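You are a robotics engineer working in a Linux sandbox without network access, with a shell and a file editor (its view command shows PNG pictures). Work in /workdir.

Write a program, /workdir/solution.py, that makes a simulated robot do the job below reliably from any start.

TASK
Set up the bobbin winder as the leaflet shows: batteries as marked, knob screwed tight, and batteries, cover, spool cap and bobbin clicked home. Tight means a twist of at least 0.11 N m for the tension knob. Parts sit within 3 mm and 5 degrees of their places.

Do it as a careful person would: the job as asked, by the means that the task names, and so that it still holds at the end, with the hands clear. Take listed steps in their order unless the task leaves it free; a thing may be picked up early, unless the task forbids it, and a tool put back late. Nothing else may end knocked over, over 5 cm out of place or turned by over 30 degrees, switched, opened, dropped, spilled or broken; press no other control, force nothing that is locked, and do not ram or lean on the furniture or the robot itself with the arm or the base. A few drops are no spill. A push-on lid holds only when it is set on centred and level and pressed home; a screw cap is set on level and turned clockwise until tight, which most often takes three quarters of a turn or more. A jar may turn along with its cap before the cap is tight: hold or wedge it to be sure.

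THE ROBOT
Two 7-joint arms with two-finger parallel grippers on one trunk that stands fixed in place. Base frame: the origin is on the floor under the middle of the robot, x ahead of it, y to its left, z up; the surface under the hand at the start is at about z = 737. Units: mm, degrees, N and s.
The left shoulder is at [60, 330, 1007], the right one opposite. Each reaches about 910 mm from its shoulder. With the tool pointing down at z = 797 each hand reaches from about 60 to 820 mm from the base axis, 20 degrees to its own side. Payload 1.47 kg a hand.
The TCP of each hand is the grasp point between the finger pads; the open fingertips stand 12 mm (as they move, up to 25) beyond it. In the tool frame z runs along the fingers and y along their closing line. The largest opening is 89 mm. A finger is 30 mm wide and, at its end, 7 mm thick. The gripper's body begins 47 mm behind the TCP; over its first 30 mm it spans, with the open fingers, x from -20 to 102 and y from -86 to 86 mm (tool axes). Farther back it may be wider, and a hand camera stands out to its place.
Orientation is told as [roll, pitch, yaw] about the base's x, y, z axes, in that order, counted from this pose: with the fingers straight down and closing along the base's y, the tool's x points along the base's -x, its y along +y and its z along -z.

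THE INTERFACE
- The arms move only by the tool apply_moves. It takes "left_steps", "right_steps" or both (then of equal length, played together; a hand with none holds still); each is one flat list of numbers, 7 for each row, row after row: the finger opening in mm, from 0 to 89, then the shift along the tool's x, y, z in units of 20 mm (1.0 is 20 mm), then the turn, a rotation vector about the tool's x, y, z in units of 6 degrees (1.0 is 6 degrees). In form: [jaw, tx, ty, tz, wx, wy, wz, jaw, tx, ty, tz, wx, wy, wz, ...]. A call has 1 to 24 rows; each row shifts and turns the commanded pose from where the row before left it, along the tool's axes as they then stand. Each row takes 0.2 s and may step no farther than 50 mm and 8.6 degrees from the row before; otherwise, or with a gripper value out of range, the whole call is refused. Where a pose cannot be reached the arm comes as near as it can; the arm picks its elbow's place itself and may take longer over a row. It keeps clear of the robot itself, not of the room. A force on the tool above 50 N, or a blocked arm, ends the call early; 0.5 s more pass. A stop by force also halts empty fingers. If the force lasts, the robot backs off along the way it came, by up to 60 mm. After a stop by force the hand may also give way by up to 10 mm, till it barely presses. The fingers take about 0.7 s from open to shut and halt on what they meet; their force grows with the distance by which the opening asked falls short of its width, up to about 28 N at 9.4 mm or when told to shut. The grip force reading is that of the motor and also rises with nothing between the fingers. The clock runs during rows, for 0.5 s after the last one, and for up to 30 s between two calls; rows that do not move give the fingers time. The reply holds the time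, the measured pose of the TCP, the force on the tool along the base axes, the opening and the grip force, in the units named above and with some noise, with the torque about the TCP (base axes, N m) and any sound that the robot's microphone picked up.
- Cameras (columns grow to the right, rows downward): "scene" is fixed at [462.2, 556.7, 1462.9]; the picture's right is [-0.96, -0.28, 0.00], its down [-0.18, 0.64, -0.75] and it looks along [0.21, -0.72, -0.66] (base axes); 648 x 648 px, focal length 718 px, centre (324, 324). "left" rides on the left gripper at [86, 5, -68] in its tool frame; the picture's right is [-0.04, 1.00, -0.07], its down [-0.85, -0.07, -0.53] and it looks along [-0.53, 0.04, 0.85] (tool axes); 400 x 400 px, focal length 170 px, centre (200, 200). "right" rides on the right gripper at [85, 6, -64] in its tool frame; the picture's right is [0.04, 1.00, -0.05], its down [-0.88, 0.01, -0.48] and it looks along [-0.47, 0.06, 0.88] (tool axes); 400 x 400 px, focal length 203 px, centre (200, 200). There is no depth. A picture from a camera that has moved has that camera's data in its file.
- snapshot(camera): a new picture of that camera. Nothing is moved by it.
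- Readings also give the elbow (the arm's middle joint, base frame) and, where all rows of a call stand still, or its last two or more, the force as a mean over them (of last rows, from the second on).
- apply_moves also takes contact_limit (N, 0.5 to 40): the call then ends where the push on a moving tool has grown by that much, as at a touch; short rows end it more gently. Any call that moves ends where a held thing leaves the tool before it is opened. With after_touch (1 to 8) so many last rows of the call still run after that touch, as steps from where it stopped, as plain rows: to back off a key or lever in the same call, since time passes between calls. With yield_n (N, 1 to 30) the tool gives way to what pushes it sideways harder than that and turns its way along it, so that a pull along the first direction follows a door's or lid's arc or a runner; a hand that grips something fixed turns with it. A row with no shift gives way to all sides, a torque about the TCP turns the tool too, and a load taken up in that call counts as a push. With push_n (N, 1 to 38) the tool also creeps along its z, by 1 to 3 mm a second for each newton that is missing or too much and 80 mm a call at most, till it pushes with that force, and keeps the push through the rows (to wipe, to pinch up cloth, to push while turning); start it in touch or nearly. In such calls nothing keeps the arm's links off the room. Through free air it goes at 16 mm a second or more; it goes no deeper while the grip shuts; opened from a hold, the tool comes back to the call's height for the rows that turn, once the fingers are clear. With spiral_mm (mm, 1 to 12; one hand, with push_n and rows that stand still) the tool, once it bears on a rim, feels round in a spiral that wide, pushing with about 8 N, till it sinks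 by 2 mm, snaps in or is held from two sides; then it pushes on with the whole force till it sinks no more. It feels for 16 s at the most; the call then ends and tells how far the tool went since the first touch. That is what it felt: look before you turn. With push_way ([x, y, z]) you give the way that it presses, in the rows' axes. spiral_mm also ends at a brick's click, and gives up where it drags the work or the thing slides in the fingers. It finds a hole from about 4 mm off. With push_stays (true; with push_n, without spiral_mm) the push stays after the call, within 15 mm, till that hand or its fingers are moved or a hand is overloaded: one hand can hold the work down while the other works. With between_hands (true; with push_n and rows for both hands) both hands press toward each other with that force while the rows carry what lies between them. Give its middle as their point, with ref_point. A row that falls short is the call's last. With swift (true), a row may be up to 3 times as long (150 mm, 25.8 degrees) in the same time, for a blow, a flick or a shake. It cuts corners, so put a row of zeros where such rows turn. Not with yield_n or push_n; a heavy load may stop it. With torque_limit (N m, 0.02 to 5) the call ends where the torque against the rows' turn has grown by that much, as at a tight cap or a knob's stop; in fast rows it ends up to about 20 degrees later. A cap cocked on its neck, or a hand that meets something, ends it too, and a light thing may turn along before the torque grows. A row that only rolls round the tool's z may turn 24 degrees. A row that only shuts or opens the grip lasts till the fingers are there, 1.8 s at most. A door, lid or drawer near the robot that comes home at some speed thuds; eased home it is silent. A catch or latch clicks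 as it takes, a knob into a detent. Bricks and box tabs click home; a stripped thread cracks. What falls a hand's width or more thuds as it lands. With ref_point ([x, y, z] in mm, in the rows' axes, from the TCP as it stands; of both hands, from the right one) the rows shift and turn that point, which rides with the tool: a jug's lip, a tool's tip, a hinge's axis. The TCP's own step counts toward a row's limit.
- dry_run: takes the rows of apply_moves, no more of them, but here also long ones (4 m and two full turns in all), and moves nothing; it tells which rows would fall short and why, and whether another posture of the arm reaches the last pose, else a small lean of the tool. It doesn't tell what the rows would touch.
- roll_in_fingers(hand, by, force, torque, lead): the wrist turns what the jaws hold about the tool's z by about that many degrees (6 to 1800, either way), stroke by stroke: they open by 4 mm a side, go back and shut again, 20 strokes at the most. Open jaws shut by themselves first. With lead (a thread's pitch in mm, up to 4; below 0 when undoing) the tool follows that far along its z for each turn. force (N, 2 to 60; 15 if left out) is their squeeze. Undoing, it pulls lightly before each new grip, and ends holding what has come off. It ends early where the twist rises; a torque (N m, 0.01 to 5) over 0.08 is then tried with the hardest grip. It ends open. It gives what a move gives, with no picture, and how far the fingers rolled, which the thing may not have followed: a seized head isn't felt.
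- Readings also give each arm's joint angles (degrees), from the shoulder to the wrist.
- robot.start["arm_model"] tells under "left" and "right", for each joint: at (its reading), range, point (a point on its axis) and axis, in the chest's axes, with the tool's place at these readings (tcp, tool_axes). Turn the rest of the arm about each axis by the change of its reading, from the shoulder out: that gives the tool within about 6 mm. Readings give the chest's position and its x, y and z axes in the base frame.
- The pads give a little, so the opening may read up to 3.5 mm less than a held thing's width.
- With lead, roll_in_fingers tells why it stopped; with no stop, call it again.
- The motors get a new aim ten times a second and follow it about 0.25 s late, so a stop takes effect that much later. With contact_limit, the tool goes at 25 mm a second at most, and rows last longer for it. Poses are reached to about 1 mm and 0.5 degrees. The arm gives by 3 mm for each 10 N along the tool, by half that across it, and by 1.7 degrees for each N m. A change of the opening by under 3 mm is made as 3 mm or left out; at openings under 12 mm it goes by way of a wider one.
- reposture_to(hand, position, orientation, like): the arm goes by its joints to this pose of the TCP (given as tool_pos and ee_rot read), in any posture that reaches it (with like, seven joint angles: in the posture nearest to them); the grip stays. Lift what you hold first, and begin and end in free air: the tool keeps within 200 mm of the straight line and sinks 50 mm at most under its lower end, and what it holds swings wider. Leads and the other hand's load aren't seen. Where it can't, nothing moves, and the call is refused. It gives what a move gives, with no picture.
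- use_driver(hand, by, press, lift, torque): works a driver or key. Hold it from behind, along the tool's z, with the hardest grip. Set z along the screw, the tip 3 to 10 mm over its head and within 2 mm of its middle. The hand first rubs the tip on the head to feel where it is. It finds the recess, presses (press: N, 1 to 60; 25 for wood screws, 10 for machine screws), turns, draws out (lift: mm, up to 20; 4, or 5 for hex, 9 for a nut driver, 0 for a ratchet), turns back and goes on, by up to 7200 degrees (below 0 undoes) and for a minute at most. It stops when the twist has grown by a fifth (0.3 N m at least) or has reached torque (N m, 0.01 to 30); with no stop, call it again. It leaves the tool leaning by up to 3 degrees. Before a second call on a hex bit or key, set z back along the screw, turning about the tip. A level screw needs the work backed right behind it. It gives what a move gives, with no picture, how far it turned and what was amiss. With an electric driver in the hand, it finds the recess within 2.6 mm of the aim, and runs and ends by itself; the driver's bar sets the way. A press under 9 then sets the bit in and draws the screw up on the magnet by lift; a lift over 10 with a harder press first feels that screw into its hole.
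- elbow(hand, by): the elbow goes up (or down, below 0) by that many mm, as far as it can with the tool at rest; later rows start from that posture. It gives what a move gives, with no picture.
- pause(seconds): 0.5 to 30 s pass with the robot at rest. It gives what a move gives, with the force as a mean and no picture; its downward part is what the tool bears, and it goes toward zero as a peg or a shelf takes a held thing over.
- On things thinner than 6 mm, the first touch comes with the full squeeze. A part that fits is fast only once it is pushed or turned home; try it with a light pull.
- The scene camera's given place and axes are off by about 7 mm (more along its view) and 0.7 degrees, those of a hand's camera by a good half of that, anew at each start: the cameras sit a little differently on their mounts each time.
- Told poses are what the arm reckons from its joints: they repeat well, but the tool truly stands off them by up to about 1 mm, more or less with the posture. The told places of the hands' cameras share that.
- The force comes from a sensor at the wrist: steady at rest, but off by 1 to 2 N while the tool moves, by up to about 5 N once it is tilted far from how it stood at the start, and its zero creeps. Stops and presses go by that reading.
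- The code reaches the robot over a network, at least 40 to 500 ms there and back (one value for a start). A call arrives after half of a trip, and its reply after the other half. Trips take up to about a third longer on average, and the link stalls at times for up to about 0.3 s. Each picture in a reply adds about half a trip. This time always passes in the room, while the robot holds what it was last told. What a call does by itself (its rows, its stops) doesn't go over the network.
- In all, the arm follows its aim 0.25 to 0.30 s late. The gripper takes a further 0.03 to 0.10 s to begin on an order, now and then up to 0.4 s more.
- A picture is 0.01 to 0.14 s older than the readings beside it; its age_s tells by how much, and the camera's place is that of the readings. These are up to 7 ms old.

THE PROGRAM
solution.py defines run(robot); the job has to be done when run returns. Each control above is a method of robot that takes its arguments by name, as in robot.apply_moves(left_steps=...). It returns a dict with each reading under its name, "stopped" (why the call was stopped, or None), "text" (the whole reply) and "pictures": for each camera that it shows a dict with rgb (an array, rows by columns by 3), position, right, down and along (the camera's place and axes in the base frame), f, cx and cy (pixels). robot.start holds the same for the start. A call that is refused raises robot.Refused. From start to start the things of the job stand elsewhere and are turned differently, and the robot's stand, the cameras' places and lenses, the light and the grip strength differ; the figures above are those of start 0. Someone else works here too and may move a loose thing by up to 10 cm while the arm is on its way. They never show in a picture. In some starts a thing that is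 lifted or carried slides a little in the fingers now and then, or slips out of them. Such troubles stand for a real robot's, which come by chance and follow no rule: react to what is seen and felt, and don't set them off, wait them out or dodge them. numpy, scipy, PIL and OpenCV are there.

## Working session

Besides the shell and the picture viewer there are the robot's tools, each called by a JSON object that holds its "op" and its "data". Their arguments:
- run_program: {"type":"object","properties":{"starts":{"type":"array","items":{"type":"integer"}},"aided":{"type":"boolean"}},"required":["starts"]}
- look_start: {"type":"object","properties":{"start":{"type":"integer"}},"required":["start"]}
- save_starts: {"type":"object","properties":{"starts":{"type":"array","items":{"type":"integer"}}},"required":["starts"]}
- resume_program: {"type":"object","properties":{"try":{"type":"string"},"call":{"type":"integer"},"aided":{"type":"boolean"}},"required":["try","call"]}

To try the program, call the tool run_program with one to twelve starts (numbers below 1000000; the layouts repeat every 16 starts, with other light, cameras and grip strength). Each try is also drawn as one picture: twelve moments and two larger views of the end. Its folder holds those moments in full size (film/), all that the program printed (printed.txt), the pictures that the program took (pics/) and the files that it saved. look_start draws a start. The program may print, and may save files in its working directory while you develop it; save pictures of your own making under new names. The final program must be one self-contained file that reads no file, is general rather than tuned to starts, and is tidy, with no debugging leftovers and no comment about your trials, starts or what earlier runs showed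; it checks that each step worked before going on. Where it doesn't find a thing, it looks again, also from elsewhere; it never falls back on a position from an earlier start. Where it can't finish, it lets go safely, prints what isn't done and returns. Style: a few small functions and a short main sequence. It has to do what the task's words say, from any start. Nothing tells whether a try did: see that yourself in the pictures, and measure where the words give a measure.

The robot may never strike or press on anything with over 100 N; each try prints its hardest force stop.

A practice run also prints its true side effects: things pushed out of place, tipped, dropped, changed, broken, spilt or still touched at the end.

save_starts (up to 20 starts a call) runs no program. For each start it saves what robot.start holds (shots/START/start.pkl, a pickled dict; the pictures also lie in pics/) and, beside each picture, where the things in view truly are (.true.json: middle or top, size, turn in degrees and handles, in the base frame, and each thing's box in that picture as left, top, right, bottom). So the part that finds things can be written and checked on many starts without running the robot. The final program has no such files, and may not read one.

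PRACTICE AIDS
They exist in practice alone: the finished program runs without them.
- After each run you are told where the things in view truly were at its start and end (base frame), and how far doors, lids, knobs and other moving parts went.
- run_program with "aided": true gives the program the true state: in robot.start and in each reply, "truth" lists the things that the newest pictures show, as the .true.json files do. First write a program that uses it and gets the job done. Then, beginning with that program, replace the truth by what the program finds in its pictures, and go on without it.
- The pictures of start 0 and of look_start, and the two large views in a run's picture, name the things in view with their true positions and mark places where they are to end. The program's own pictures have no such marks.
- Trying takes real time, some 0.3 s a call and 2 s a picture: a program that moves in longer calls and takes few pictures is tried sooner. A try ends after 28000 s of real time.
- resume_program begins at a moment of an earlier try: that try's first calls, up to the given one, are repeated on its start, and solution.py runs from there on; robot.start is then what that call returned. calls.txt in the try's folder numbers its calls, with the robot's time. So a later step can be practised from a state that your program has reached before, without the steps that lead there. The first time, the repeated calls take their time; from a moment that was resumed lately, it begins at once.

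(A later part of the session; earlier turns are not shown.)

```bash
mkdir -p /workdir/dev; cd /workdir; cat > dev/base0.py <<'EOF'
import numpy as np, cv2, pickle
from scipy.spatial.transform import Rotation as Rot

DOWN = np.diag([-1.0, 1.0, -1.0])

def rot(axis, deg):
    return Rot.from_euler(axis, deg, degrees=True).as_matrix()

def tool_rot(yaw=0, lean=0, side=0):
    return rot('z', yaw) @ rot('y', -lean) @ rot('x', side) @ DOWN

class Hand:
    def __init__(s, robot, name):
        s.robot, s.name = robot, name
        s.take(robot.start)
        s.jaw = s.opening if s.r[name+'_gripper_force'] < 5 else 0
    def take(s, r):
        s.r = r
        n = s.name
        s.p = np.array(r[n + '_tool_pos'], float)
        s.R = rot('xyz', r[n + '_ee_rot']) @ DOWN
        s.opening = r[n + '_opening']
        s.force = np.array(r[n + '_wrist_force'])
        return r
    def rows(s, p, R=None, jaw=None, step=40, turn=8):
        R = s.R if R is None else R
        jaw = s.jaw if jaw is None else jaw
        d = np.array(p, float) - s.p
        w = Rot.from_matrix(s.R.T @ R).as_rotvec(degrees=True)
        n = int(max(1, np.ceil(np.linalg.norm(d) / step), np.ceil(np.linalg.norm(w) / turn)))
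        out = []
        for i in range(n):
            Ri = s.R @ Rot.from_rotvec(w * i / n, degrees=True).as_matrix()
            out.append([jaw, *(Ri.T @ d / n / 20), *(w / n / 6)])
        return out
    def play(s, rows, **kw):
        for i in range(0, len(rows), 24):
            r = s.take(s.robot.apply_moves(**{s.name + '_steps': [float(x) for row in rows[i:i + 24] for x in row]}, **kw))
            s.jaw = rows[min(i + 23, len(rows) - 1)][0]
            if r['stopped']:
                break
        return r
    def go(s, p, R=None, jaw=None, step=40, turn=8, **kw):
        r = s.play(s.rows(p, R, jaw, step, turn), **kw)
        print(s.name, 'go', np.round(p, 1), '->', s.p, r[s.name + '_ee_rot'], 'F', s.force, 'open', s.opening, r[s.name+'_gripper_force'], r['stopped'], r[s.name + '_joint angles'], 't', r['t'])
        return r

SHOTS = []
def shot(h, cam=None, tag=''):
    r = h.robot.snapshot(camera=cam or h.name)
    pic = dict(r['pictures'][cam or h.name]); pic.update(p=h.p.copy(), R=h.R.copy(), cam=cam or h.name, tag=tag, truth=r.get('truth'), opening=h.opening)
    SHOTS.append(pic)
    pickle.dump(SHOTS, open('shots.pkl', 'wb'))
    return r

def thing(truth, name, k=0):
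    ts = truth['things'] if isinstance(truth, dict) else truth
    return [t for t in ts if name in t['name']][k]
EOF
cat dev/base0.py > solution.py; cat >> solution.py <<'EOF'
def run(robot):
    import os, sys
    print(os.getcwd(), os.listdir('.'), sys.version)
    L, R = Hand(robot, 'left'), Hand(robot, 'right')
    T = robot.start['truth']
    print(T)
    r = L.go([450, 350, 1000])
    print(r['text']); print(r.keys(), r['pictures'].keys())
    w = np.array(thing(T, 'bobbin winder')['centre'])
    R.go([600, -100, 950], tool_rot(0, 0)); r = shot(R); print(r['text'], r.keys())
    R.go([680, -90, 880], tool_rot(0, 0)); shot(R)
    R.go([700, -90, 850], tool_rot(-9, 0)); shot(R)
    r = robot.dry_run(right_steps=[float(x) for row in R.rows([800, -90, 850]) for x in row]); print(r)
    R.go([660, -150, 840], tool_rot(-9, 0)); shot(R)
    R.go([660, -150, 850], tool_rot(80, 0)); shot(R)
    R.go([640, -100, 860], tool_rot(0, 30)); shot(R)
    R.go([800, -110, 960], tool_rot(-9, 25)); shot(R)
    R.go([850, -110, 930], tool_rot(-9, 35)); shot(R)
    shot(R, 'scene')
    R.go([600, -250, 950], tool_rot(0, 0))
    R.go([660, -320, 850], tool_rot(0, 0)); shot(R)
    R.go([690, -340, 830], tool_rot(0, 20)); shot(R)
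    R.go([620, -310, 800], tool_rot(0, 20)); shot(R)
    L.go([700, 140, 870], tool_rot(0, 0)); shot(L)
    L.go([720, 140, 810], tool_rot(0, 10)); shot(L)
    L.go([810, 120, 830], tool_rot(0, 30)); shot(L)
EOF
```

```text
(no output)
```

{"op": "run_program", "data": {"starts": [0], "aided": true}}

```text
start 0: the program ran to its end; ended at 43 s after 32 calls; force stops 0; side effects: none; picture: runs/002_start0/film.png
truly, at the start (base frame, mm): large thread spool middle [736.0, -309.0, 773.0], turned -158.0 degrees; battery middle [735.0, 109.0, 758.0], turned 171.0 degrees; battery middle [736.0, 170.0, 758.0], turned -176.0 degrees; battery cover middle [846.0, 117.0, 763.0], turned 104.0 degrees; tension knob middle [655.0, -282.0, 755.0], turned 18.0 degrees; spool cap middle [726.0, -362.0, 754.0], turned 96.0 degrees; large bobbin middle [612.0, -336.0, 751.0], turned -119.0 degrees; bobbin winder middle [688.0, -86.0, 791.0], turned -99.0 degrees; green-edged project board middle [708.0, -90.0, 743.0], turned -99.0 degrees
truly, at the end (base frame, mm): large thread spool middle [736.0, -309.0, 773.0], turned -158.0 degrees; battery middle [735.0, 109.0, 758.0], turned 171.0 degrees; battery middle [736.0, 170.0, 758.0], turned -176.0 degrees; battery cover middle [846.0, 117.0, 763.0], turned 104.0 degrees; tension knob middle [655.0, -282.0, 755.0], turned 18.0 degrees; spool cap middle [726.0, -362.0, 754.0], turned 96.0 degrees; large bobbin middle [612.0, -336.0, 751.0], turned -119.0 degrees; bobbin winder middle [688.0, -86.0, 791.0], turned -99.0 degrees; green-edged project board middle [708.0, -90.0, 743.0], turned -99.0 degrees; bobbin winder leaflet middle [996.0, -130.0, 870.0], turned -99.0 degrees; tomato pincushion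 middle [1094.0, 247.0, 758.0], turned 133.0 degrees; pattern binder middle [816.0, -627.0, 895.0], turned -93.0 degrees
e': [612.0, -336.0, 751.0], 'size': [25.0, 24.0, 11.0], 'yaw': -119.0, 'tilt': 0, 'foot_top_z': [746.0, 757.0]}, {'name': 'bobbin winder', 'centre': [688.0, -86.0, 791.0], 'size': [199.0, 125.0, 91.0], 'yaw': -99.0, 'tilt': 0, 'foot_top_z': [746.0, 837.0]}, {'name': 'green-edged project board', 'centre': [708.0, -90.0, 743.0], 'size': [719.0, 324.0, 12.0], 'yaw': -99.0, 'tilt': 0, 'foot_top_z': [737.0, 749.0]}, {'name': 'bobbin winder leaflet', 'centre': [996.0, -130.0, 870.0], 'size': [420.0, 193.0, 265.0], 'yaw': -99.0, 'tilt': 0, 'foot_top_z': [737.0, 1002.0]}], 'pictures': {}}
right go [ 660 -150  840] -> [ 659.3 -149.   839.8] [0.3, -0.1, -8.7] F [-0.5  0.1 -0.2] open 89.0 0.1 None [-116.9, -80.7, 88.4, 80.4, 81.4, 93.1, 171.0] t 11.6
right go [ 660 -150  850] -> [ 660.5 -151.   851.1] [0.0, 0.2, 80.2] F [0.1 0.2 0.2] open 89.0 0.1 None [-117.6, -77.9, 90.0, 79.3, 78.0, 92.2, 82.7] t 15.5
right go [ 640 -100  860] -> [ 640.5 -100.4  859.5] [0.3, -29.9, -0.5] F [ 1.  -0.1  2. ] open 89.0 0.1 None [-88.9, -86.4, 87.8, 109.6, 96.2, 62.7, 159.3] t 19.4
right go [ 800 -110  960] -> [ 754.3 -107.1  931.6] [0.0, -26.5, -6.5] F [ 0.6 -0.1  1.4] open 89.0 0.0 None [-116.4, -84.7, 78.8, 74.0, 90.1, 75.7, 175.3] t 21.9
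right go [ 850 -110  930] -> [ 756.5 -107.1  931.3] [0.0, -26.6, -6.4] F [ 0.9 -0.1  1.7] open 89.0 0.1 None [-116.8, -84.7, 79.0, 73.5, 90.1, 75.6, 175.4] t 23.6
right go [ 600 -250  950] -> [ 599.3 -249.5  949.3] [-0.1, -0.3, 0.2] F [0.  0.4 0.2] open 89.0 0.1 None [-112.9, -73.3, 76.2, 95.4, 71.8, 101.3, 147.6] t 26.9
right go [ 660 -320  850] -> [ 660.3 -321.   850. ] [-0.2, 0.2, -0.3] F [-0.2  0.1  0.2] open 89.0 0.1 None [-128.2, -79.3, 87.3, 87.3, 79.1, 93.2, 144.3] t 28.7
right go [ 690 -340  830] -> [ 689.6 -339.7  829.7] [0.3, -20.0, 0.2] F [0.1 0.2 1. ] open 89.0 0.1 None [-120.7, -82.0, 90.6, 102.9, 96.8, 73.6, 133.9] t 30.9
right go [ 620 -310  800] -> [ 619.7 -309.2  799.9] [-0.3, -19.9, 0.0] F [0.9 0.1 1.7] open 89.0 0.1 None [-106.1, -84.0, 91.9, 119.1, 100.2, 71.3, 132.1] t 33.0
left go [700 140 870] -> [700.6 140.  870.6] [0.0, 0.0, 0.0] F [-0.3 -0.3  0. ] open 89.0 0.0 None [26.1, 46.4, -15.7, 66.6, 12.2, 68.5, -169.4] t 37.1
left go [720 140 810] -> [719.5 139.2 809.2] [-0.1, -9.9, 0.1] F [-0.2  0.1  0.2] open 89.0 0.1 None [29.8, 47.2, -17.9, 79.3, 13.9, 46.1, -170.4] t 39.9
left go [810 120 830] -> [810.2 121.1 830.5] [-0.1, -30.0, 0.1] F [-0.4  0.1 -0.1] open 89.0 0.0 None [28.3, 55.0, -17.0, 70.6, 6.7, 27.3, -163.2] t 42.1
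```

```bash
cd /workdir/runs/002_start0; ls . pics; cut -c1-420 printed.txt | grep -v "^\(left\|right\)_" | head -40; cat calls.txt | head -8 | cut -c1-200
```

```text
.:
calls.txt
film
film.png
pics
printed.txt
shots.pkl
solution.py

pics:
000_left.json
000_left.png
000_right.json
000_right.png
000_scene.json
000_scene.png
004_right.json
004_right.png
006_right.json
006_right.png
008_right.json
008_right.png
012_right.json
012_right.png
014_right.json
014_right.png
017_right.json
017_right.png
019_right.json
019_right.png
021_right.json
021_right.png
022_scene.json
022_scene.png
025_right.json
025_right.png
028_right.json
028_right.png
030_right.json
030_right.png
033_left.json
033_left.png
035_left.json
035_left.png
037_left.json
037_left.png
/workdir/runs/002_start0 ['.link', 'solution.py', 'printed.txt', 'pics'] 3.13.15 (main, Aug  5 2026, 12:25:43) [GCC 15.3.0]
[{'name': 'large thread spool', 'centre': [736.0, -309.0, 773.0], 'size': [35.0, 33.0, 54.0], 'yaw': -158.0, 'tilt': 0, 'foot_top_z': [746.0, 799.0]}, {'name': 'battery', 'centre': [735.0, 109.0, 758.0], 'size': [49.0, 25.0, 25.0], 'yaw': 171.0, 'tilt': 7, 'foot_top_z': [744.0, 772.0]}, {'name': 'battery', 'centre': [736.0, 170.0, 758.0], 'size': [49.0, 25.0, 25.0], 'yaw': -176.0, 'tilt': 6, 'foot_top_z': [745.0, 772
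left go [ 450  350 1000] -> [449.8 350.5 999.7] [-0.1, 0.0, 0.0] F [-0.2 -0.4  0.1] open 89.0 0.1 None [26.6, -18.5, -26.5, 128.2, -8.6, 68.6, -175.5] t 2.4
t: 2.4
left joints allow a turn about the tool's z of: [0.0, -360.0]
chest position: [-0.0, 0.2, 1007.0]
chest axes: [[1.0, 0.0, 0.0], [0.0, 1.0, 0.0], [0.0, 0.0, 1.0]]
dict_keys(['stopped', 'text', 't', 'left_tool_pos', 'left_ee_rot', 'left_wrist_force', 'left_moment', 'left_opening', 'left_gripper_force', 'left_joint angles', 'left_elbow', 'right_tool_pos', 'right_ee_rot', 'right_wrist_force', 'right_moment', 'right_opening', 'right_gripper_force', 'right_joint angles', 'right_elbow', "left joints allow a turn about the tool's z of", 'chest position', 'chest axes', 'truth', 'pictu
right go [ 600 -100  950] -> [ 600.2 -100.7  950.3] [0.1, 0.1, -0.2] F [-0.1 -0.2  0.5] open 89.0 0.0 None [-106.4, -50.5, 102.1, 85.5, 49.4, 83.7, 174.9] t 5.4
taken dict_keys(['stopped', 'text', 'taken', 'truth', 'pictures'])
right go [680 -90 880] -> [679.8 -88.9 879.5] [-0.1, 0.1, 0.2] F [-0.3  0.1  0.9] open 89.0 0.0 None [-123.8, -69.3, 102.2, 63.0, 66.1, 89.2, 175.4] t 7.6
right go [700 -90 850] -> [684.2 -89.8 874.3] [-0.1, -0.1, -1.7] F [ 0.1 -0.3 -0.5] open 89.0 0.1 None [-123.9, -78.7, 87.9, 61.4, 80.9, 97.1, 175.5] t 9.3
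{'stopped': None, 'text': 'right hand would fall short: row 1, 2, 3 (row 1: joint 7 at its end (1 is at the shoulder); short by 36.0 mm and 0.0 degrees; no clear posture reaches the last pose from here; it does with the tool turned by [21.0, -22.0, 0.0] degrees about the base axes)', 'right hand would fall short': 'row 1, 2, 3 (row 1: joint 7 at its end (1 is at the shoulder); short by 36.0 mm and 0.0 degrees; no cle
right go [ 660 -150  840] -> [ 659.3 -149.   839.8] [0.3, -0.1, -8.7] F [-0.5  0.1 -0.2] open 89.0 0.1 None [-116.9, -80.7, 88.4, 80.4, 81.4, 93.1, 171.0] t 11.6
right go [ 660 -150  850] -> [ 660.5 -151.   851.1] [0.0, 0.2, 80.2] F [0.1 0.2 0.2] open 89.0 0.1 None [-117.6, -77.9, 90.0, 79.3, 78.0, 92.2, 82.7] t 15.5
right go [ 640 -100  860] -> [ 640.5 -100.4  859.5] [0.3, -29.9, -0.5] F [ 1.  -0.1  2. ] open 89.0 0.1 None [-88.9, -86.4, 87.8, 109.6, 96.2, 62.7, 159.3] t 19.4
right go [ 800 -110  960] -> [ 754.3 -107.1  931.6] [0.0, -26.5, -6.5] F [ 0.6 -0.1  1.4] open 89.0 0.0 None [-116.4, -84.7, 78.8, 74.0, 90.1, 75.7, 175.3] t 21.9
right go [ 850 -110  930] -> [ 756.5 -107.1  931.3] [0.0, -26.6, -6.4] F [ 0.9 -0.1  1.7] open 89.0 0.1 None [-116.8, -84.7, 79.0, 73.5, 90.1, 75.6, 175.4] t 23.6
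right go [ 600 -250  950] -> [ 599.3 -249.5  949.3] [-0.1, -0.3, 0.2] F [0.  0.4 0.2] open 89.0 0.1 None [-112.9, -73.3, 76.2, 95.4, 71.8, 101.3, 147.6] t 26.9
right go [ 660 -320  850] -> [ 660.3 -321.   850. ] [-0.2, 0.2, -0.3] F [-0.2  0.1  0.2] open 89.0 0.1 None [-128.2, -79.3, 87.3, 87.3, 79.1, 93.2, 144.3] t 28.7
right go [ 690 -340  830] -> [ 689.6 -339.7  829.7] [0.3, -20.0, 0.2] F [0.1 0.2 1. ] open 89.0 0.1 None [-120.7, -82.0, 90.6, 102.9, 96.8, 73.6, 133.9] t 30.9
right go [ 620 -310  800] -> [ 619.7 -309.2  799.9] [-0.3, -19.9, 0.0] F [0.9 0.1 1.7] open 89.0 0.1 None [-106.1, -84.0, 91.9, 119.1, 100.2, 71.3, 132.1] t 33.0
left go [700 140 870] -> [700.6 140.  870.6] [0.0, 0.0, 0.0] F [-0.3 -0.3  0. ] open 89.0 0.0 None [26.1, 46.4, -15.7, 66.6, 12.2, 68.5, -169.4] t 37.1
left go [720 140 810] -> [719.5 139.2 809.2] [-0.1, -9.9, 0.1] F [-0.2  0.1  0.2] open 89.0 0.1 None [29.8, 47.2, -17.9, 79.3, 13.9, 46.1, -170.4] t 39.9
left go [810 120 830] -> [810.2 121.1 830.5] [-0.1, -30.0, 0.1] F [-0.4  0.1 -0.1] open 89.0 0.0 None [28.3, 55.0, -17.0, 70.6, 6.7, 27.3, -163.2] t 42.1
1 2.4 s apply_moves
2 5.4 s apply_moves
3 5.9 s snapshot
4 7.6 s apply_moves
5 8.0 s snapshot
6 9.3 s apply_moves
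7 9.7 s snapshot
8 10.2 s dry_run
```

```bash
cd /workdir; cat > dev/mont.py <<'EOF'
import sys,pickle,cv2,numpy as np,glob
def rundir(n):
    return glob.glob(f'/workdir/runs/{int(n):03d}_*')[0]
def load(n):
    return pickle.load(open(rundir(n)+'/shots.pkl','rb'))
def mont(ims, out='/workdir/pics/v.png', cols=2, size=640, labels=None):
    rows=(len(ims)+cols-1)//cols
    h=int(size*ims[0].shape[0]/ims[0].shape[1])
    M=np.zeros((rows*h,cols*size,3),np.uint8)
    for i,im in enumerate(ims):
        im=cv2.resize(np.ascontiguousarray(im),(size,h),interpolation=cv2.INTER_CUBIC)
        if im.ndim==2: im=np.dstack([im]*3)
        if labels: cv2.putText(im,str(labels[i]),(4,14),0,0.5,(255,255,0),1)
        M[(i//cols)*h:(i//cols+1)*h,(i%cols)*size:(i%cols+1)*size]=im
    cv2.imwrite(out,M[...,::-1])
if __name__=='__main__':
    S=load(sys.argv[1]); idx=eval(sys.argv[2]) if len(sys.argv)>2 else range(len(S))
    cols=int(sys.argv[3]) if len(sys.argv)>3 else 2
    size=int(sys.argv[4]) if len(sys.argv)>4 else 640
    crop=eval(sys.argv[5]) if len(sys.argv)>5 else None
    mont([S[i]['rgb'] if crop is None else S[i]['rgb'][crop[1]:crop[3],crop[0]:crop[2]] for i in idx],cols=cols,size=size,labels=[f"{i} {S[i].get('tag','')}" for i in idx])
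EOF
python3 dev/mont.py 2 "[2,3,4,7]" 2 700
```

```text
(no output)
```

View /workdir/pics/v.png

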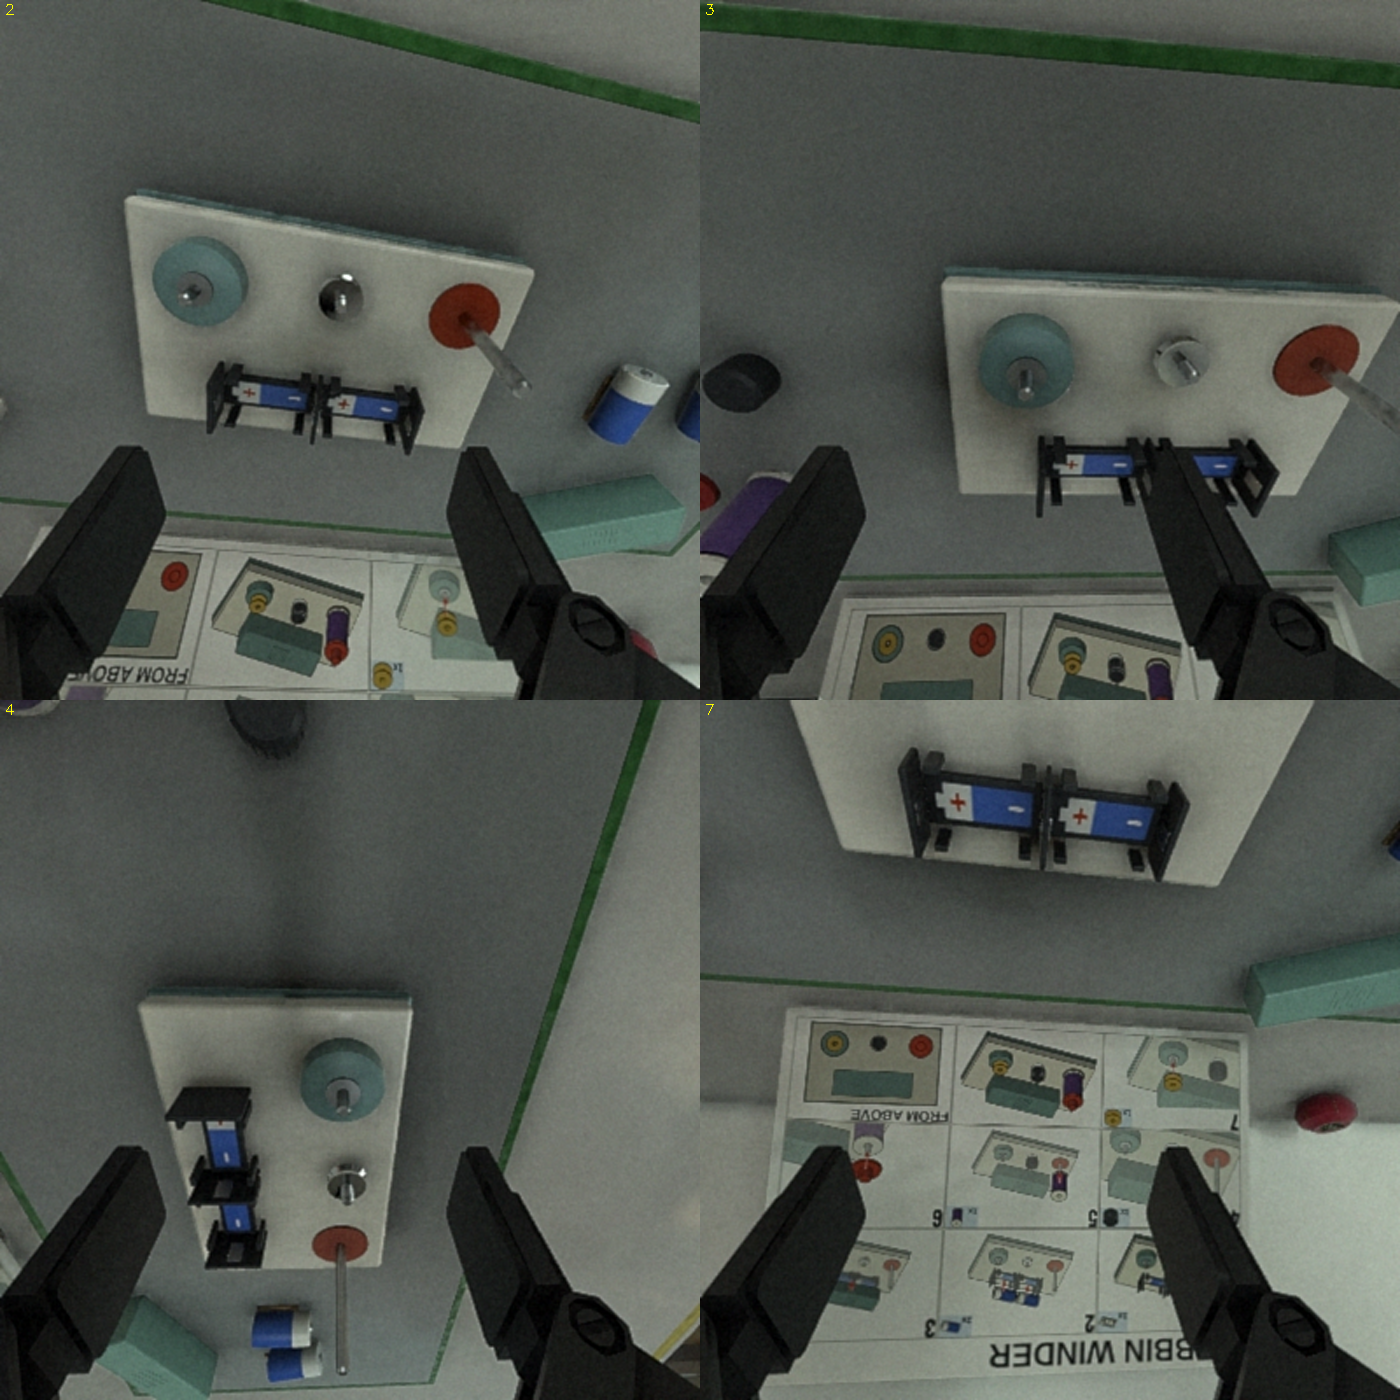

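```bash
cd /workdir; python3 dev/mont.py 2 "[10,11,13,14]" 2 600; python3 -c "
import sys; sys.path.insert(0,'dev')
from mont import *
a=cv2.imread('shots/7/pics/000_scene.png')[20:250,165:495]
cv2.imwrite('pics/leaf.png',cv2.resize(a,None,fx=4,fy=4,interpolation=cv2.INTER_CUBIC))
"
```

```text
(no output)
```

View /workdir/pics/v.png

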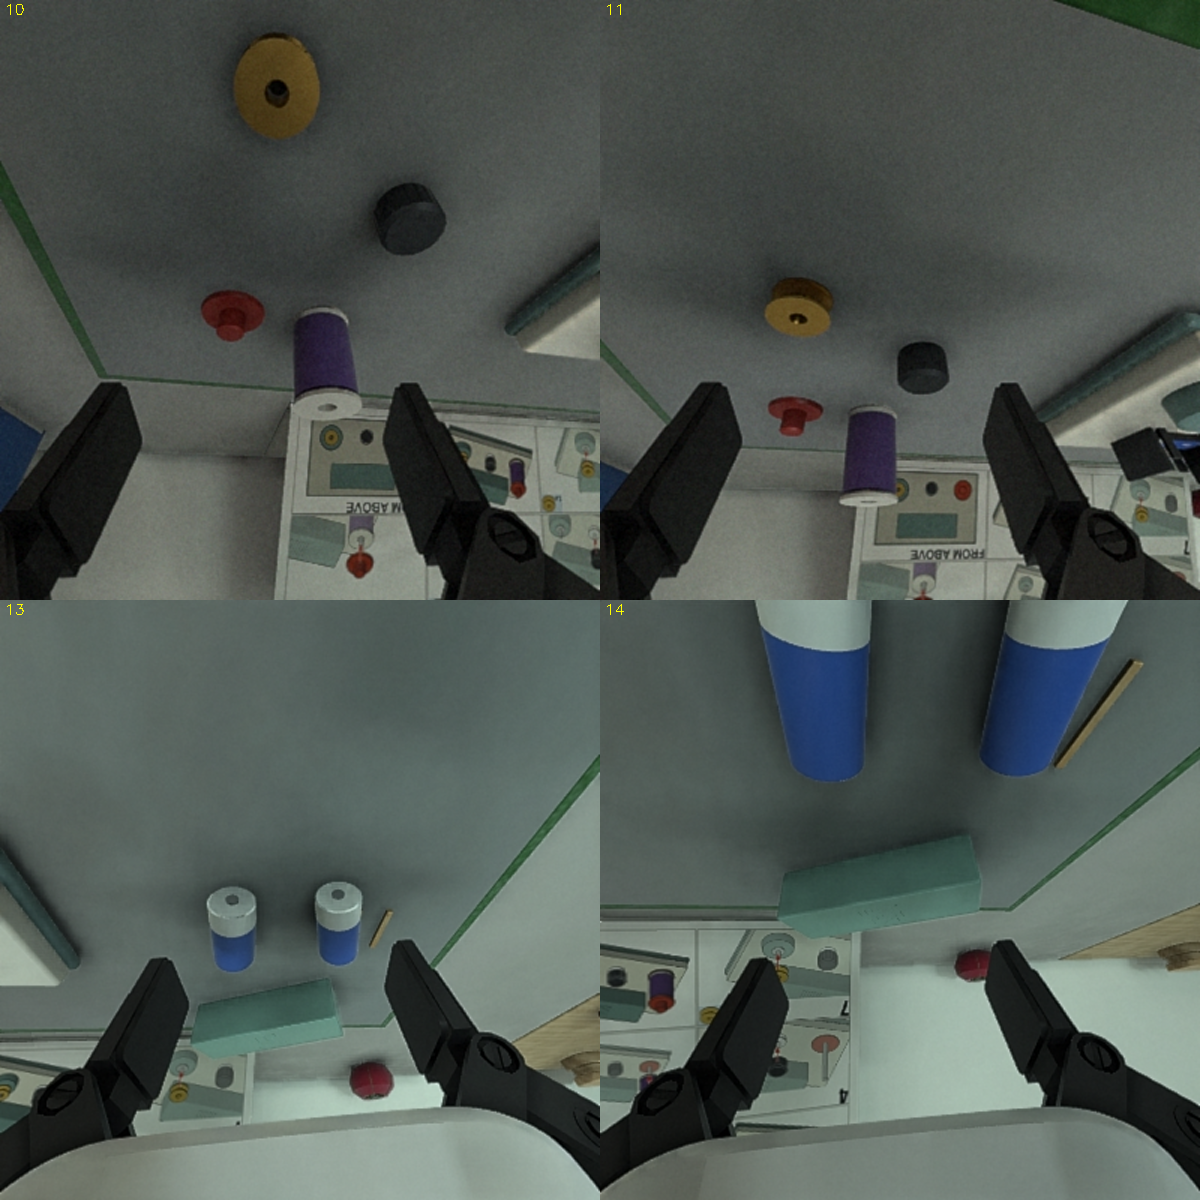

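View /workdir/pics/leaf.png

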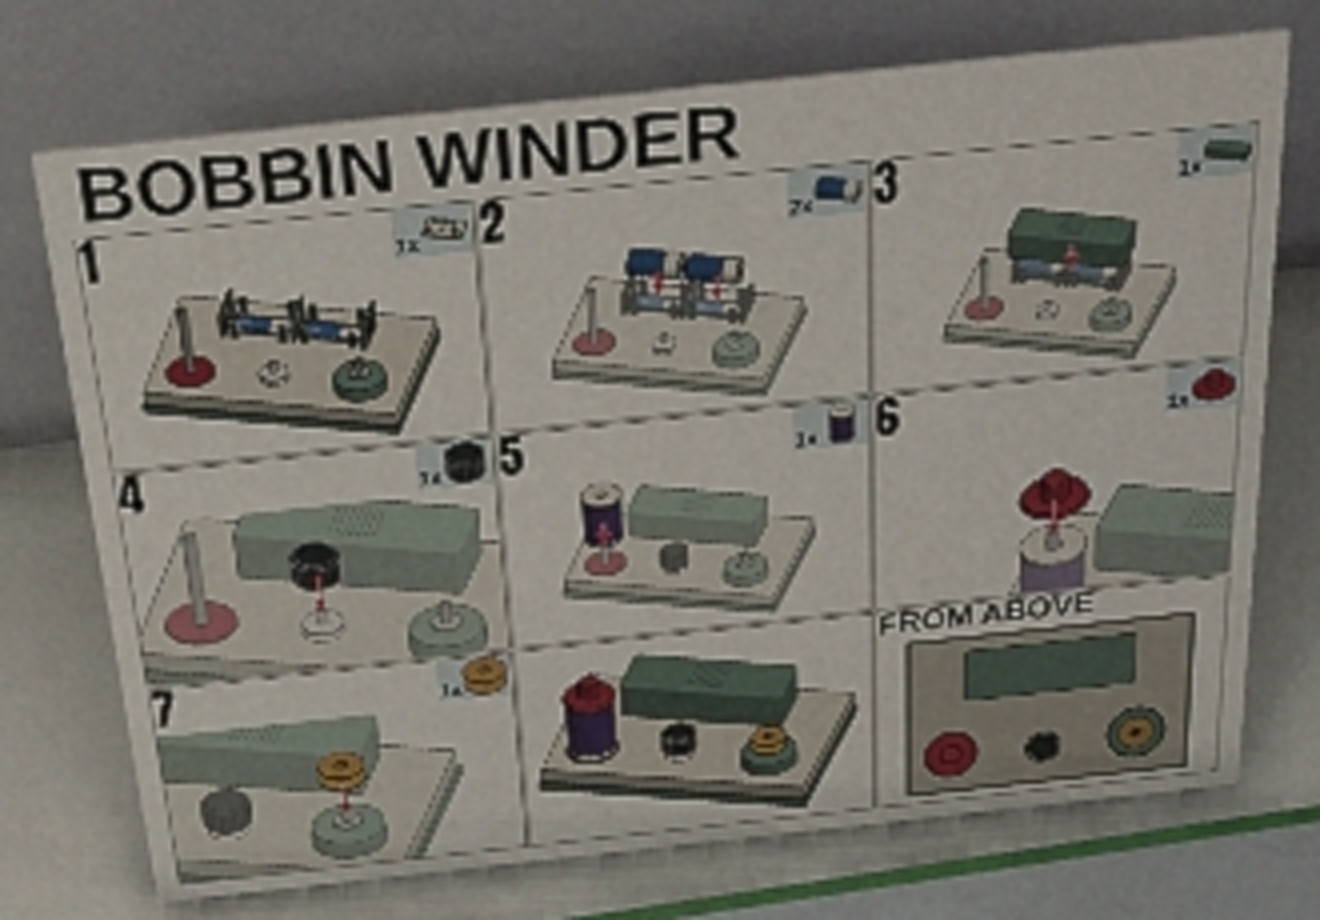

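```bash
cd /workdir
cat > dev/kin.py <<'EOF'
class Arm:
    """Kinematics of one arm, from the model that the robot tells."""
    def __init__(self, start, name):
        m = start['arm_model'][name]
        self.q0, self.range = np.array(m['at']), np.array(m['range'])
        self.points, self.axes = np.array(m['point']), np.array(m['axis'])
        self.tcp, self.tool = np.array(m['tcp']), np.array(m['tool_axes']).T
        self.chest = np.array(start['chest position'])
        self.shoulder = self.points[0] + self.chest
    def forward(self, q):
        turns = Rot.from_rotvec(self.axes * np.radians(q - self.q0)[:, None]).as_matrix()
        R, t, pts, axes = np.eye(3), self.chest.copy(), [], []
        for turn, point, axis in zip(turns, self.points, self.axes):
            pts.append(R @ point + t)
            axes.append(R @ axis)
            R = R @ turn
            t = pts[-1] - R @ point
        return R @ self.tcp + t, R @ self.tool, np.array(pts), np.array(axes)
    def solve(self, p, R, q, margin=3):
        q = np.array(q, float)
        for _ in range(60):
            at, now, pts, axes = self.forward(q)
            err = np.r_[(p - at) / 300, Rot.from_matrix(R @ now.T).as_rotvec()]
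            if np.abs(err).max() < 1e-3:
                return q
            J = np.vstack([np.cross(axes, at - pts).T / 300, axes.T])
            dq = np.degrees(J.T @ np.linalg.solve(J @ J.T + 1e-3 * np.eye(6), err))
            q = np.clip(q + dq * min(1, 25 / np.abs(dq).max()), self.range[:, 0] + margin, self.range[:, 1] - margin)
        return None
EOF
cat dev/base0.py dev/kin.py > dev/t.py; cat >> dev/t.py <<'EOF'
for s in range(16):
    d=pickle.load(open(f'shots/{s}/start.pkl','rb'))
    print(s,d['left_joint angles'],d['right_joint angles'])
d=pickle.load(open('shots/0/start.pkl','rb'))
for n,sg in (('left',1),('right',-1)):
    A=Arm(d,n)
    print(A.forward(np.array([0,30,0,90,0,60,0.]))[:2])
    for lean in (0,10,20,30,40):
        out=[]
        for r in range(600,900,20):
            q=A.solve(np.array([60+r,330*sg,770]),tool_rot(180,-lean),[0,30,0,90,0,60,0.])
            out.append(None if q is None else (r,*[int(x) for x in q[[1,3,5]]]))
        print(lean,[o for o in out if o][-5:])
EOF
python3 dev/t.py
```

```text
0 [25.0, -1.3, 7.7, 105.2, 0.2, 76.1, -147.2] [-61.4, -45.5, 36.8, 122.8, 25.5, 95.8, 149.0]
1 [-39.2, -15.2, 3.1, 113.7, 0.8, 81.4, 143.6] [65.4, -25.8, -37.2, 122.6, -15.5, 78.9, -145.8]
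2 [-61.0, -17.8, 28.2, 118.4, 8.4, 77.5, 144.2] [-65.9, -29.3, 41.6, 116.7, 19.0, 86.3, 150.6]
3 [38.9, -7.8, -10.3, 118.2, -1.3, 69.5, -150.8] [89.4, -40.5, -49.7, 118.1, -29.6, 90.6, -132.7]
4 [-14.5, 8.5, -27.6, 89.4, 4.0, 83.0, 137.7] [50.8, -19.3, -26.2, 127.6, -8.9, 70.1, -151.1]
5 [-25.1, 7.4, -10.5, 98.6, 1.4, 74.1, 144.1] [40.3, -29.7, -20.3, 125.3, -10.0, 82.9, -156.3]
6 [-22.9, 7.8, -14.8, 100.7, 2.1, 71.9, 141.8] [21.7, -36.7, 1.5, 144.9, 0.9, 71.8, -157.4]
7 [-63.4, -17.3, 26.4, 117.0, 7.8, 78.7, 140.5] [-63.7, -36.6, 7.3, 132.1, 4.3, 84.3, 121.7]
8 [-21.0, 7.8, -16.4, 100.5, 2.3, 72.0, 142.0] [-55.4, -30.9, 49.4, 129.4, 24.1, 73.3, 162.4]
9 [25.1, 0.7, 9.1, 107.7, -0.1, 71.7, -145.8] [83.0, -39.8, -66.5, 117.0, -36.2, 83.1, -152.5]
10 [-42.5, -15.2, 4.6, 115.2, 1.2, 80.0, 141.7] [33.5, -24.0, -13.2, 118.9, -5.4, 84.8, -158.1]
11 [-13.4, 8.2, -28.3, 94.0, 3.9, 78.9, 137.9] [65.6, -19.2, -35.6, 115.1, -11.3, 81.0, -146.8]
12 [-1.7, 8.5, -28.3, 100.6, 4.3, 71.9, 148.9] [61.4, -29.2, -46.9, 125.7, -21.5, 76.1, -156.2]
13 [-63.9, -17.4, 26.7, 118.6, 7.9, 77.1, 140.0] [64.1, -32.5, -36.9, 125.4, -19.0, 82.1, -145.4]
14 [-40.9, -15.4, 3.1, 116.8, 0.9, 78.5, 141.9] [75.0, -32.3, -55.3, 123.3, -26.7, 77.9, -149.7]
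15 [-46.4, -15.8, 15.6, 121.7, 4.4, 73.6, 147.4] [71.5, -46.7, -53.3, 129.8, -36.0, 84.0, -146.7]
(array([663.25561251, 330.14903753, 883.54749978]), array([[ 1.00000060e+00, -1.57519421e-04,  4.46664096e-05],
       [-1.57505814e-04, -1.00000060e+00,  1.43803707e-04],
       [ 4.44237858e-05, -1.43920828e-04, -1.00000001e+00]]))
0 [(640, 46, 82, 51), (660, 50, 74, 54), (680, 55, 65, 58), (700, 61, 54, 63), (720, 71, 37, 71)]
10 [(680, 47, 82, 39), (700, 51, 75, 42), (720, 56, 66, 46), (740, 62, 55, 51), (760, 71, 39, 59)]
20 [(720, 50, 82, 27), (740, 54, 74, 30), (760, 59, 65, 34), (780, 65, 54, 40), (800, 75, 35, 48)]
30 [(740, 51, 85, 12), (760, 55, 78, 15), (780, 59, 70, 19), (800, 64, 60, 24), (820, 71, 47, 30)]
40 [(760, 55, 86, -1), (780, 58, 79, 1), (800, 62, 71, 5), (820, 67, 62, 10), (840, 73, 50, 15)]
(array([ 663.3069985 , -329.69340292,  883.6278954 ]), array([[ 1.00000008e+00,  3.17058454e-05,  1.03516485e-04],
       [ 3.18431856e-05, -1.00000106e+00,  2.54943409e-05],
       [ 1.02957204e-04, -2.55310608e-05, -1.00000098e+00]]))
0 [(640, 46, 82, 51), (660, 50, 74, 54), (680, 55, 65, 58), (700, 61, 54, 63), (720, 71, 37, 71)]
10 [(680, 47, 82, 39), (700, 51, 75, 42), (720, 56, 66, 46), (740, 62, 55, 51), (760, 71, 39, 59)]
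20 [(720, 50, 82, 27), (740, 54, 74, 30), (760, 59, 65, 34), (780, 65, 54, 40), (800, 75, 35, 48)]
30 [(740, 51, 85, 12), (760, 55, 78, 15), (780, 59, 70, 19), (800, 65, 60, 24), (820, 71, 47, 30)]
40 [(760, 55, 86, -1), (780, 58, 79, 1), (800, 62, 71, 5), (820, 67, 62, 10), (840, 73, 50, 15)]
```

```bash
cd /workdir; python3 - <<'EOF'
s=open('dev/base0.py').read()
s=s.replace('''def tool_rot(yaw=0, lean=0, side=0):
    return rot('z', yaw) @ rot('y', -lean) @ rot('x', side) @ DOWN
''','''def tool_rot(az=0, lean=0, spin=0):
    return rot('z', az) @ rot('y', -lean) @ rot('z', spin + 180) @ DOWN
''')
s=s.replace('''SHOTS = []''','''    def repost(s, p, R, like):
        r = s.take(s.robot.reposture_to(hand=s.name, position=[float(x) for x in p], orientation=[float(x) for x in Rot.from_matrix(R @ DOWN).as_euler('xyz', degrees=True)], like=[float(x) for x in like]))
        print(s.name, 'repost', s.p, r[s.name + '_ee_rot'], r['stopped'], r[s.name + '_joint angles'], 't', r['t'])
        return r

SHOTS = []''')
open('dev/base0.py','w').write(s)
EOF
cat dev/base0.py dev/kin.py > solution.py; cat >> solution.py <<'EOF'
def run(robot):
    L, R = Hand(robot, 'left'), Hand(robot, 'right')
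    L.repost([450, 330, 980], tool_rot(0, 20), [0, 0, 0, 110, 0, 50, 0])
    R.repost([450, -300, 980], tool_rot(0, 20), [0, 0, 0, 110, 0, 50, 0])
    R.go([600, -100, 960], tool_rot(20, 30)); T = shot(R)['truth']
    W = thing(T, 'bobbin winder'); w = np.array(W['centre']); w[2] = W['foot_top_z'][0]
    for h, sg in ((R, 1), (L, -1)):
        for d, az, lean, spin in (([-40, 0, 130], 25, 30, 0), ([-30, -40, 110], 25, 25, 70), ([-40, 20, 125], 25, 25, -80), ([-40, 0, 125], 25, 8, 0), ([-90, -20, 100], 25, 0, -130), ([-110, -20, 50], 25, 0, -170), ([-110, -20, 150], 25, 20, -60)):
            h.go(w + np.array(d) * [1, sg, 1], tool_rot(az * sg, lean, spin * sg)); shot(h)
        shot(h, 'scene')
        h.go([450, -330 * sg, 980], tool_rot(0, 20))
EOF
```

```text
(no output)
```

{"op": "run_program", "data": {"starts": [0,14], "aided": true}}

```text
start 0: the program ran to its end; ended at 75 s after 36 calls; force stops 0; side effects: none; picture: runs/003_start0/film.png
truly, at the start (base frame, mm): large thread spool middle [736.0, -309.0, 773.0], turned -158.0 degrees; battery middle [735.0, 109.0, 758.0], turned 171.0 degrees; battery middle [736.0, 170.0, 758.0], turned -176.0 degrees; battery cover middle [846.0, 117.0, 763.0], turned 104.0 degrees; tension knob middle [655.0, -282.0, 755.0], turned 18.0 degrees; spool cap middle [726.0, -362.0, 754.0], turned 96.0 degrees; large bobbin middle [612.0, -336.0, 751.0], turned -119.0 degrees; bobbin winder middle [688.0, -86.0, 791.0], turned -99.0 degrees; green-edged project board middle [708.0, -90.0, 743.0], turned -99.0 degrees
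truly, at the end (base frame, mm): large thread spool middle [736.0, -309.0, 773.0], turned -158.0 degrees; battery middle [735.0, 109.0, 758.0], turned 171.0 degrees; battery middle [736.0, 170.0, 758.0], turned -176.0 degrees; battery cover middle [846.0, 117.0, 763.0], turned 104.0 degrees; tension knob middle [655.0, -282.0, 755.0], turned 18.0 degrees; spool cap middle [726.0, -362.0, 754.0], turned 96.0 degrees; large bobbin middle [612.0, -336.0, 751.0], turned -119.0 degrees; bobbin winder middle [688.0, -86.0, 791.0], turned -99.0 degrees; green-edged project board middle [708.0, -90.0, 743.0], turned -99.0 degrees
, 29.8, -155.2] F [0.6 0.6 1. ] open 89.0 0.2 None [-20.2, 31.8, 43.8, 111.5, -50.6, 20.7, 32.9] t 12.6
right go [ 658. -126.  856.] -> [ 657.8 -125.2  857.1] [23.9, 8.1, -82.8] F [0.6 0.6 1.1] open 89.0 0.0 None [-32.7, 41.9, 56.7, 108.2, -59.0, 31.6, -39.2] t 15.9
right go [648. -66. 871.] -> [647.5 -66.1 870.5] [-24.8, 4.1, 123.8] F [0.9 0.6 1.4] open 89.0 0.1 None [-4.0, 29.3, 29.7, 108.0, -30.5, 23.3, 100.4] t 21.4
right go [648. -86. 871.] -> [647.9 -86.1 870.8] [-0.1, 7.8, -154.8] F [0.3 0.1 1. ] open 89.0 0.1 None [-14.6, 42.7, 49.0, 89.6, -37.4, 56.5, 18.8] t 25.2
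right go [ 598. -106.  846.] -> [ 598.1 -106.2  846.4] [-0.2, 0.0, 74.9] F [-0.4  0.   0.3] open 89.0 0.0 None [0.2, 31.5, 26.6, 98.1, -16.9, 54.2, 138.4] t 30.1
right go [ 578. -106.  796.] -> [ 578.2 -105.9  795.5] [0.0, 0.3, 35.1] F [-0.3  0.2  0. ] open 89.0 0.1 None [10.2, 31.5, 14.8, 104.7, -10.9, 45.4, 175.5] t 32.7
right go [ 578. -106.  896.] -> [ 577.5 -105.8  896.2] [-17.8, 10.0, 143.6] F [0.5 0.4 0.8] open 89.0 0.1 None [-13.6, 13.9, 37.3, 122.8, -16.0, 26.5, 69.4] t 37.1
right go [ 450 -330  980] -> [ 449.4 -329.9  980. ] [-0.1, 19.9, 179.9] F [0.8 0.3 1.1] open 89.0 0.1 None [-18.1, -31.7, 17.2, 149.3, 14.4, 42.0, -10.8] t 40.7
left go [648. -86. 876.] -> [648.4 -85.4 875.3] [-0.1, 29.9, 155.1] F [-0.2  0.4 -0.4] open 89.0 0.1 None [-113.0, -44.7, 142.0, 90.0, 37.2, 26.7, -10.0] t 44.9
left go [658. -46. 856.] -> [657.6 -46.8 856. ] [-24.0, 8.6, 83.0] F [ 0.1  0.2 -0.1] open 89.0 0.1 None [-128.0, -40.2, 157.0, 91.6, 21.6, 26.7, -75.1] t 49.1
left go [ 648. -106.  871.] -> [ 648.8 -105.9  870.4] [24.1, 4.2, -124.1] F [0.1 0.4 0. ] open 89.0 0.0 None [-107.1, -56.3, 126.9, 78.3, 51.6, 43.8, 67.0] t 54.4
left go [648. -86. 871.] -> [647.9 -86.2 870.8] [0.0, 8.2, 154.8] F [0.1 0.2 0.3] open 89.0 0.0 None [-124.0, -58.1, 139.1, 56.8, 35.5, 67.5, -3.8] t 58.2
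left go [598. -66. 846.] -> [597.9 -65.6 845.9] [0.1, 0.2, -74.6] F [ 0.1 -0.2  0.2] open 89.0 0.0 None [-112.6, -61.7, 121.6, 65.7, 50.1, 77.0, 120.0] t 63.1
left go [578. -66. 796.] -> [577.7 -67.1 796.8] [0.0, 0.1, -35.3] F [0.1 0.4 0.3] open 89.0 0.1 None [-106.8, -65.1, 119.1, 73.6, 56.3, 72.4, 156.2] t 65.9
left go [578. -66. 896.] -> [578.1 -65.7 895.7] [17.6, 9.6, -143.6] F [ 0.1  0.1 -0.2] open 89.0 0.1 None [-96.4, -40.8, 124.5, 97.9, 42.7, 42.3, 47.7] t 70.3
left go [450 330 980] -> [448.1 330.5 980.3] [0.0, 20.0, -180.0] F [-0.4  0.1 -0.3] open 89.0 0.1 None [-32.4, -35.3, 30.1, 148.8, 26.3, 44.8, -20.0] t 74.7

start 14: the program ran to its end; ended at 68 s after 36 calls; force stops 0; side effects: none; picture: runs/003_start14/film.png
truly, at the start (base frame, mm): large thread spool middle [729.0, -199.0, 772.0], turned 4.0 degrees; battery middle [650.0, 211.0, 756.0], turned -177.0 degrees; battery middle [645.0, 297.0, 756.0], turned -177.0 degrees; battery cover middle [723.0, 247.0, 761.0], turned 95.0 degrees; tension knob middle [639.0, -196.0, 752.0], turned 85.0 degrees; spool cap middle [749.0, -287.0, 752.0], turned 36.0 degrees; large bobbin middle [639.0, -237.0, 749.0], turned -57.0 degrees; orange thread reel middle [402.0, 720.0, 752.0], turned -87.0 degrees; case middle [608.0, 757.0, 762.0], turned -87.0 degrees; bobbin winder middle [643.0, 7.0, 792.0], turned -87.0 degrees
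truly, at the end (base frame, mm): large thread spool middle [729.0, -199.0, 772.0], turned 4.0 degrees; battery middle [650.0, 211.0, 756.0], turned -177.0 degrees; battery middle [645.0, 297.0, 756.0], turned -177.0 degrees; battery cover middle [723.0, 247.0, 761.0], turned 95.0 degrees; tension knob middle [639.0, -196.0, 752.0], turned 85.0 degrees; spool cap middle [749.0, -287.0, 752.0], turned 36.0 degrees; large bobbin middle [639.0, -237.0, 749.0], turned -57.0 degrees; bobbin winder middle [643.0, 7.0, 792.0], turned -87.0 degrees
] [0.1, 29.9, -154.8] F [-0.1  0.1 -0.1] open 88.8 0.0 None [-4.8, 30.1, 38.4, 110.7, -54.5, 22.2, 46.8] t 12.7
right go [613. -33. 853.] -> [612.9 -32.2 853.4] [24.1, 8.2, -83.2] F [ 0.   0.1 -0.2] open 88.8 0.1 None [-19.2, 38.4, 52.3, 109.2, -61.3, 31.2, -25.4] t 16.5
right go [603.  27. 868.] -> [603.6  26.4 867.6] [-24.7, 4.2, 124.0] F [-0.2  0.5 -0.3] open 88.8 0.0 None [8.5, 30.2, 27.2, 105.5, -36.8, 26.0, 115.0] t 21.4
right go [603.   7. 868.] -> [602.9   7.2 867.4] [-0.2, 7.5, -155.0] F [ 0.   0.1 -0.2] open 88.8 0.1 None [-3.1, 42.7, 46.8, 88.6, -37.3, 56.8, 28.3] t 24.7
right go [553. -13. 843.] -> [552.6 -12.  843.7] [-0.6, -0.1, 75.1] F [ 0.1 -0.1  0.1] open 88.8 0.0 None [12.3, 31.8, 24.6, 97.7, -16.2, 53.6, 148.2] t 29.4
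right go [533. -13. 793.] -> [532.8 -13.4 792.9] [0.2, 0.1, 35.0] F [ 0.1  0.  -0.2] open 88.8 0.0 None [39.2, 31.7, -6.1, 103.8, 4.8, 44.9, 175.6] t 32.2
right go [533. -13. 893.] -> [532.9 -13.2 892.9] [-17.2, 9.8, 143.9] F [-0.2  0.4 -0.4] open 88.8 0.1 None [25.9, 12.7, 8.6, 121.2, -10.7, 27.1, 77.3] t 36.1
right go [ 450 -330  980] -> [ 448.7 -330.3  978.7] [-0.5, 19.9, 179.7] F [-0.5  0.1 -0.3] open 88.8 0.2 None [12.0, -30.9, -11.7, 149.7, -9.0, 41.0, 6.9] t 39.7
left go [603.   7. 873.] -> [602.9   6.6 874. ] [0.0, 29.9, 155.0] F [ 0.2 -2.6  1.2] open 88.8 0.1 None [-112.3, -28.3, 143.6, 114.3, 37.3, 15.6, -19.8] t 42.8
left go [613.  47. 853.] -> [612.2  47.3 852.5] [-23.8, 8.3, 83.0] F [-0.4 -2.5  0.5] open 88.8 0.1 None [-129.9, -25.8, 157.3, 114.9, 24.0, 17.2, -85.0] t 45.7
left go [603. -13. 868.] -> [603.  -13.8 868.8] [24.5, 3.9, -123.9] F [-0.7 -2.7  0.1] open 88.8 0.0 None [-98.4, -40.9, 124.9, 105.5, 53.6, 32.5, 54.2] t 50.6
left go [603.   7. 868.] -> [602.8   7.8 868.2] [-0.1, 8.3, 154.8] F [-0.1 -0.6  0.4] open 88.8 0.1 None [-114.8, -38.9, 136.6, 92.5, 31.8, 52.5, -13.2] t 53.9
left go [553.  27. 843.] -> [552.9  26.9 842.5] [-0.2, 0.2, -74.8] F [ 0.3  0.1 -0.2] open 88.8 0.0 None [-99.2, -50.3, 114.8, 96.3, 49.2, 67.2, 107.5] t 58.5
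left go [533.  27. 793.] -> [533.2  26.5 793.5] [0.1, -0.2, -35.0] F [-0.1 -0.6 -0.2] open 88.8 0.0 None [-94.5, -56.4, 113.1, 101.9, 58.3, 64.0, 143.1] t 60.7
left go [533.  27. 893.] -> [532.4  26.3 892.6] [17.3, 9.7, -143.7] F [-0.3 -2.2  0.1] open 88.8 0.1 None [-82.9, -27.3, 113.3, 120.8, 40.4, 33.3, 40.6] t 64.7
left go [450 330 980] -> [448.6 331.1 979.6] [0.3, 20.4, -179.7] F [ 0.  -1.4  0.1] open 88.8 0.0 None [-33.7, -35.8, 31.2, 149.1, 28.0, 44.7, -21.3] t 68.0
```

```bash
cd /workdir; python3 - <<'EOF'
s=open('dev/mont.py').read()
s=s.replace('''    return glob.glob(f'/workdir/runs/{int(n):03d}_*')[0]''','''    n=str(n).split(':')
    return glob.glob(f'/workdir/runs/{int(n[0]):03d}_'+(f'start{n[1]}' if len(n)>1 else '*'))[0]''')
open('dev/mont.py','w').write(s)
EOF
grep repost runs/003*/printed.txt; python3 dev/mont.py 3:14 "[0,1,2,5,8,13]" 3 600
```

```text
runs/003_start0/printed.txt:left repost [449.5 330.1 980.2] [0.1, 20.0, -179.9] None [-37.0, -36.4, 34.1, 148.2, 30.1, 46.2, -22.8] t 3.4
runs/003_start0/printed.txt:right repost [ 449.8 -300.   979.6] [0.1, 19.9, 180.0] None [-35.3, -37.3, 37.3, 147.9, 30.5, 46.3, -18.3] t 7.8
runs/003_start14/printed.txt:left repost [450.2 330.  979.9] [-0.1, 20.1, -179.9] None [-36.8, -36.4, 34.1, 148.4, 29.9, 45.7, -22.6] t 4.1
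runs/003_start14/printed.txt:right repost [ 449.4 -299.6  979.9] [-0.2, 20.2, 179.9] None [-35.1, -37.7, 37.1, 148.1, 31.0, 46.1, -18.6] t 7.6
```

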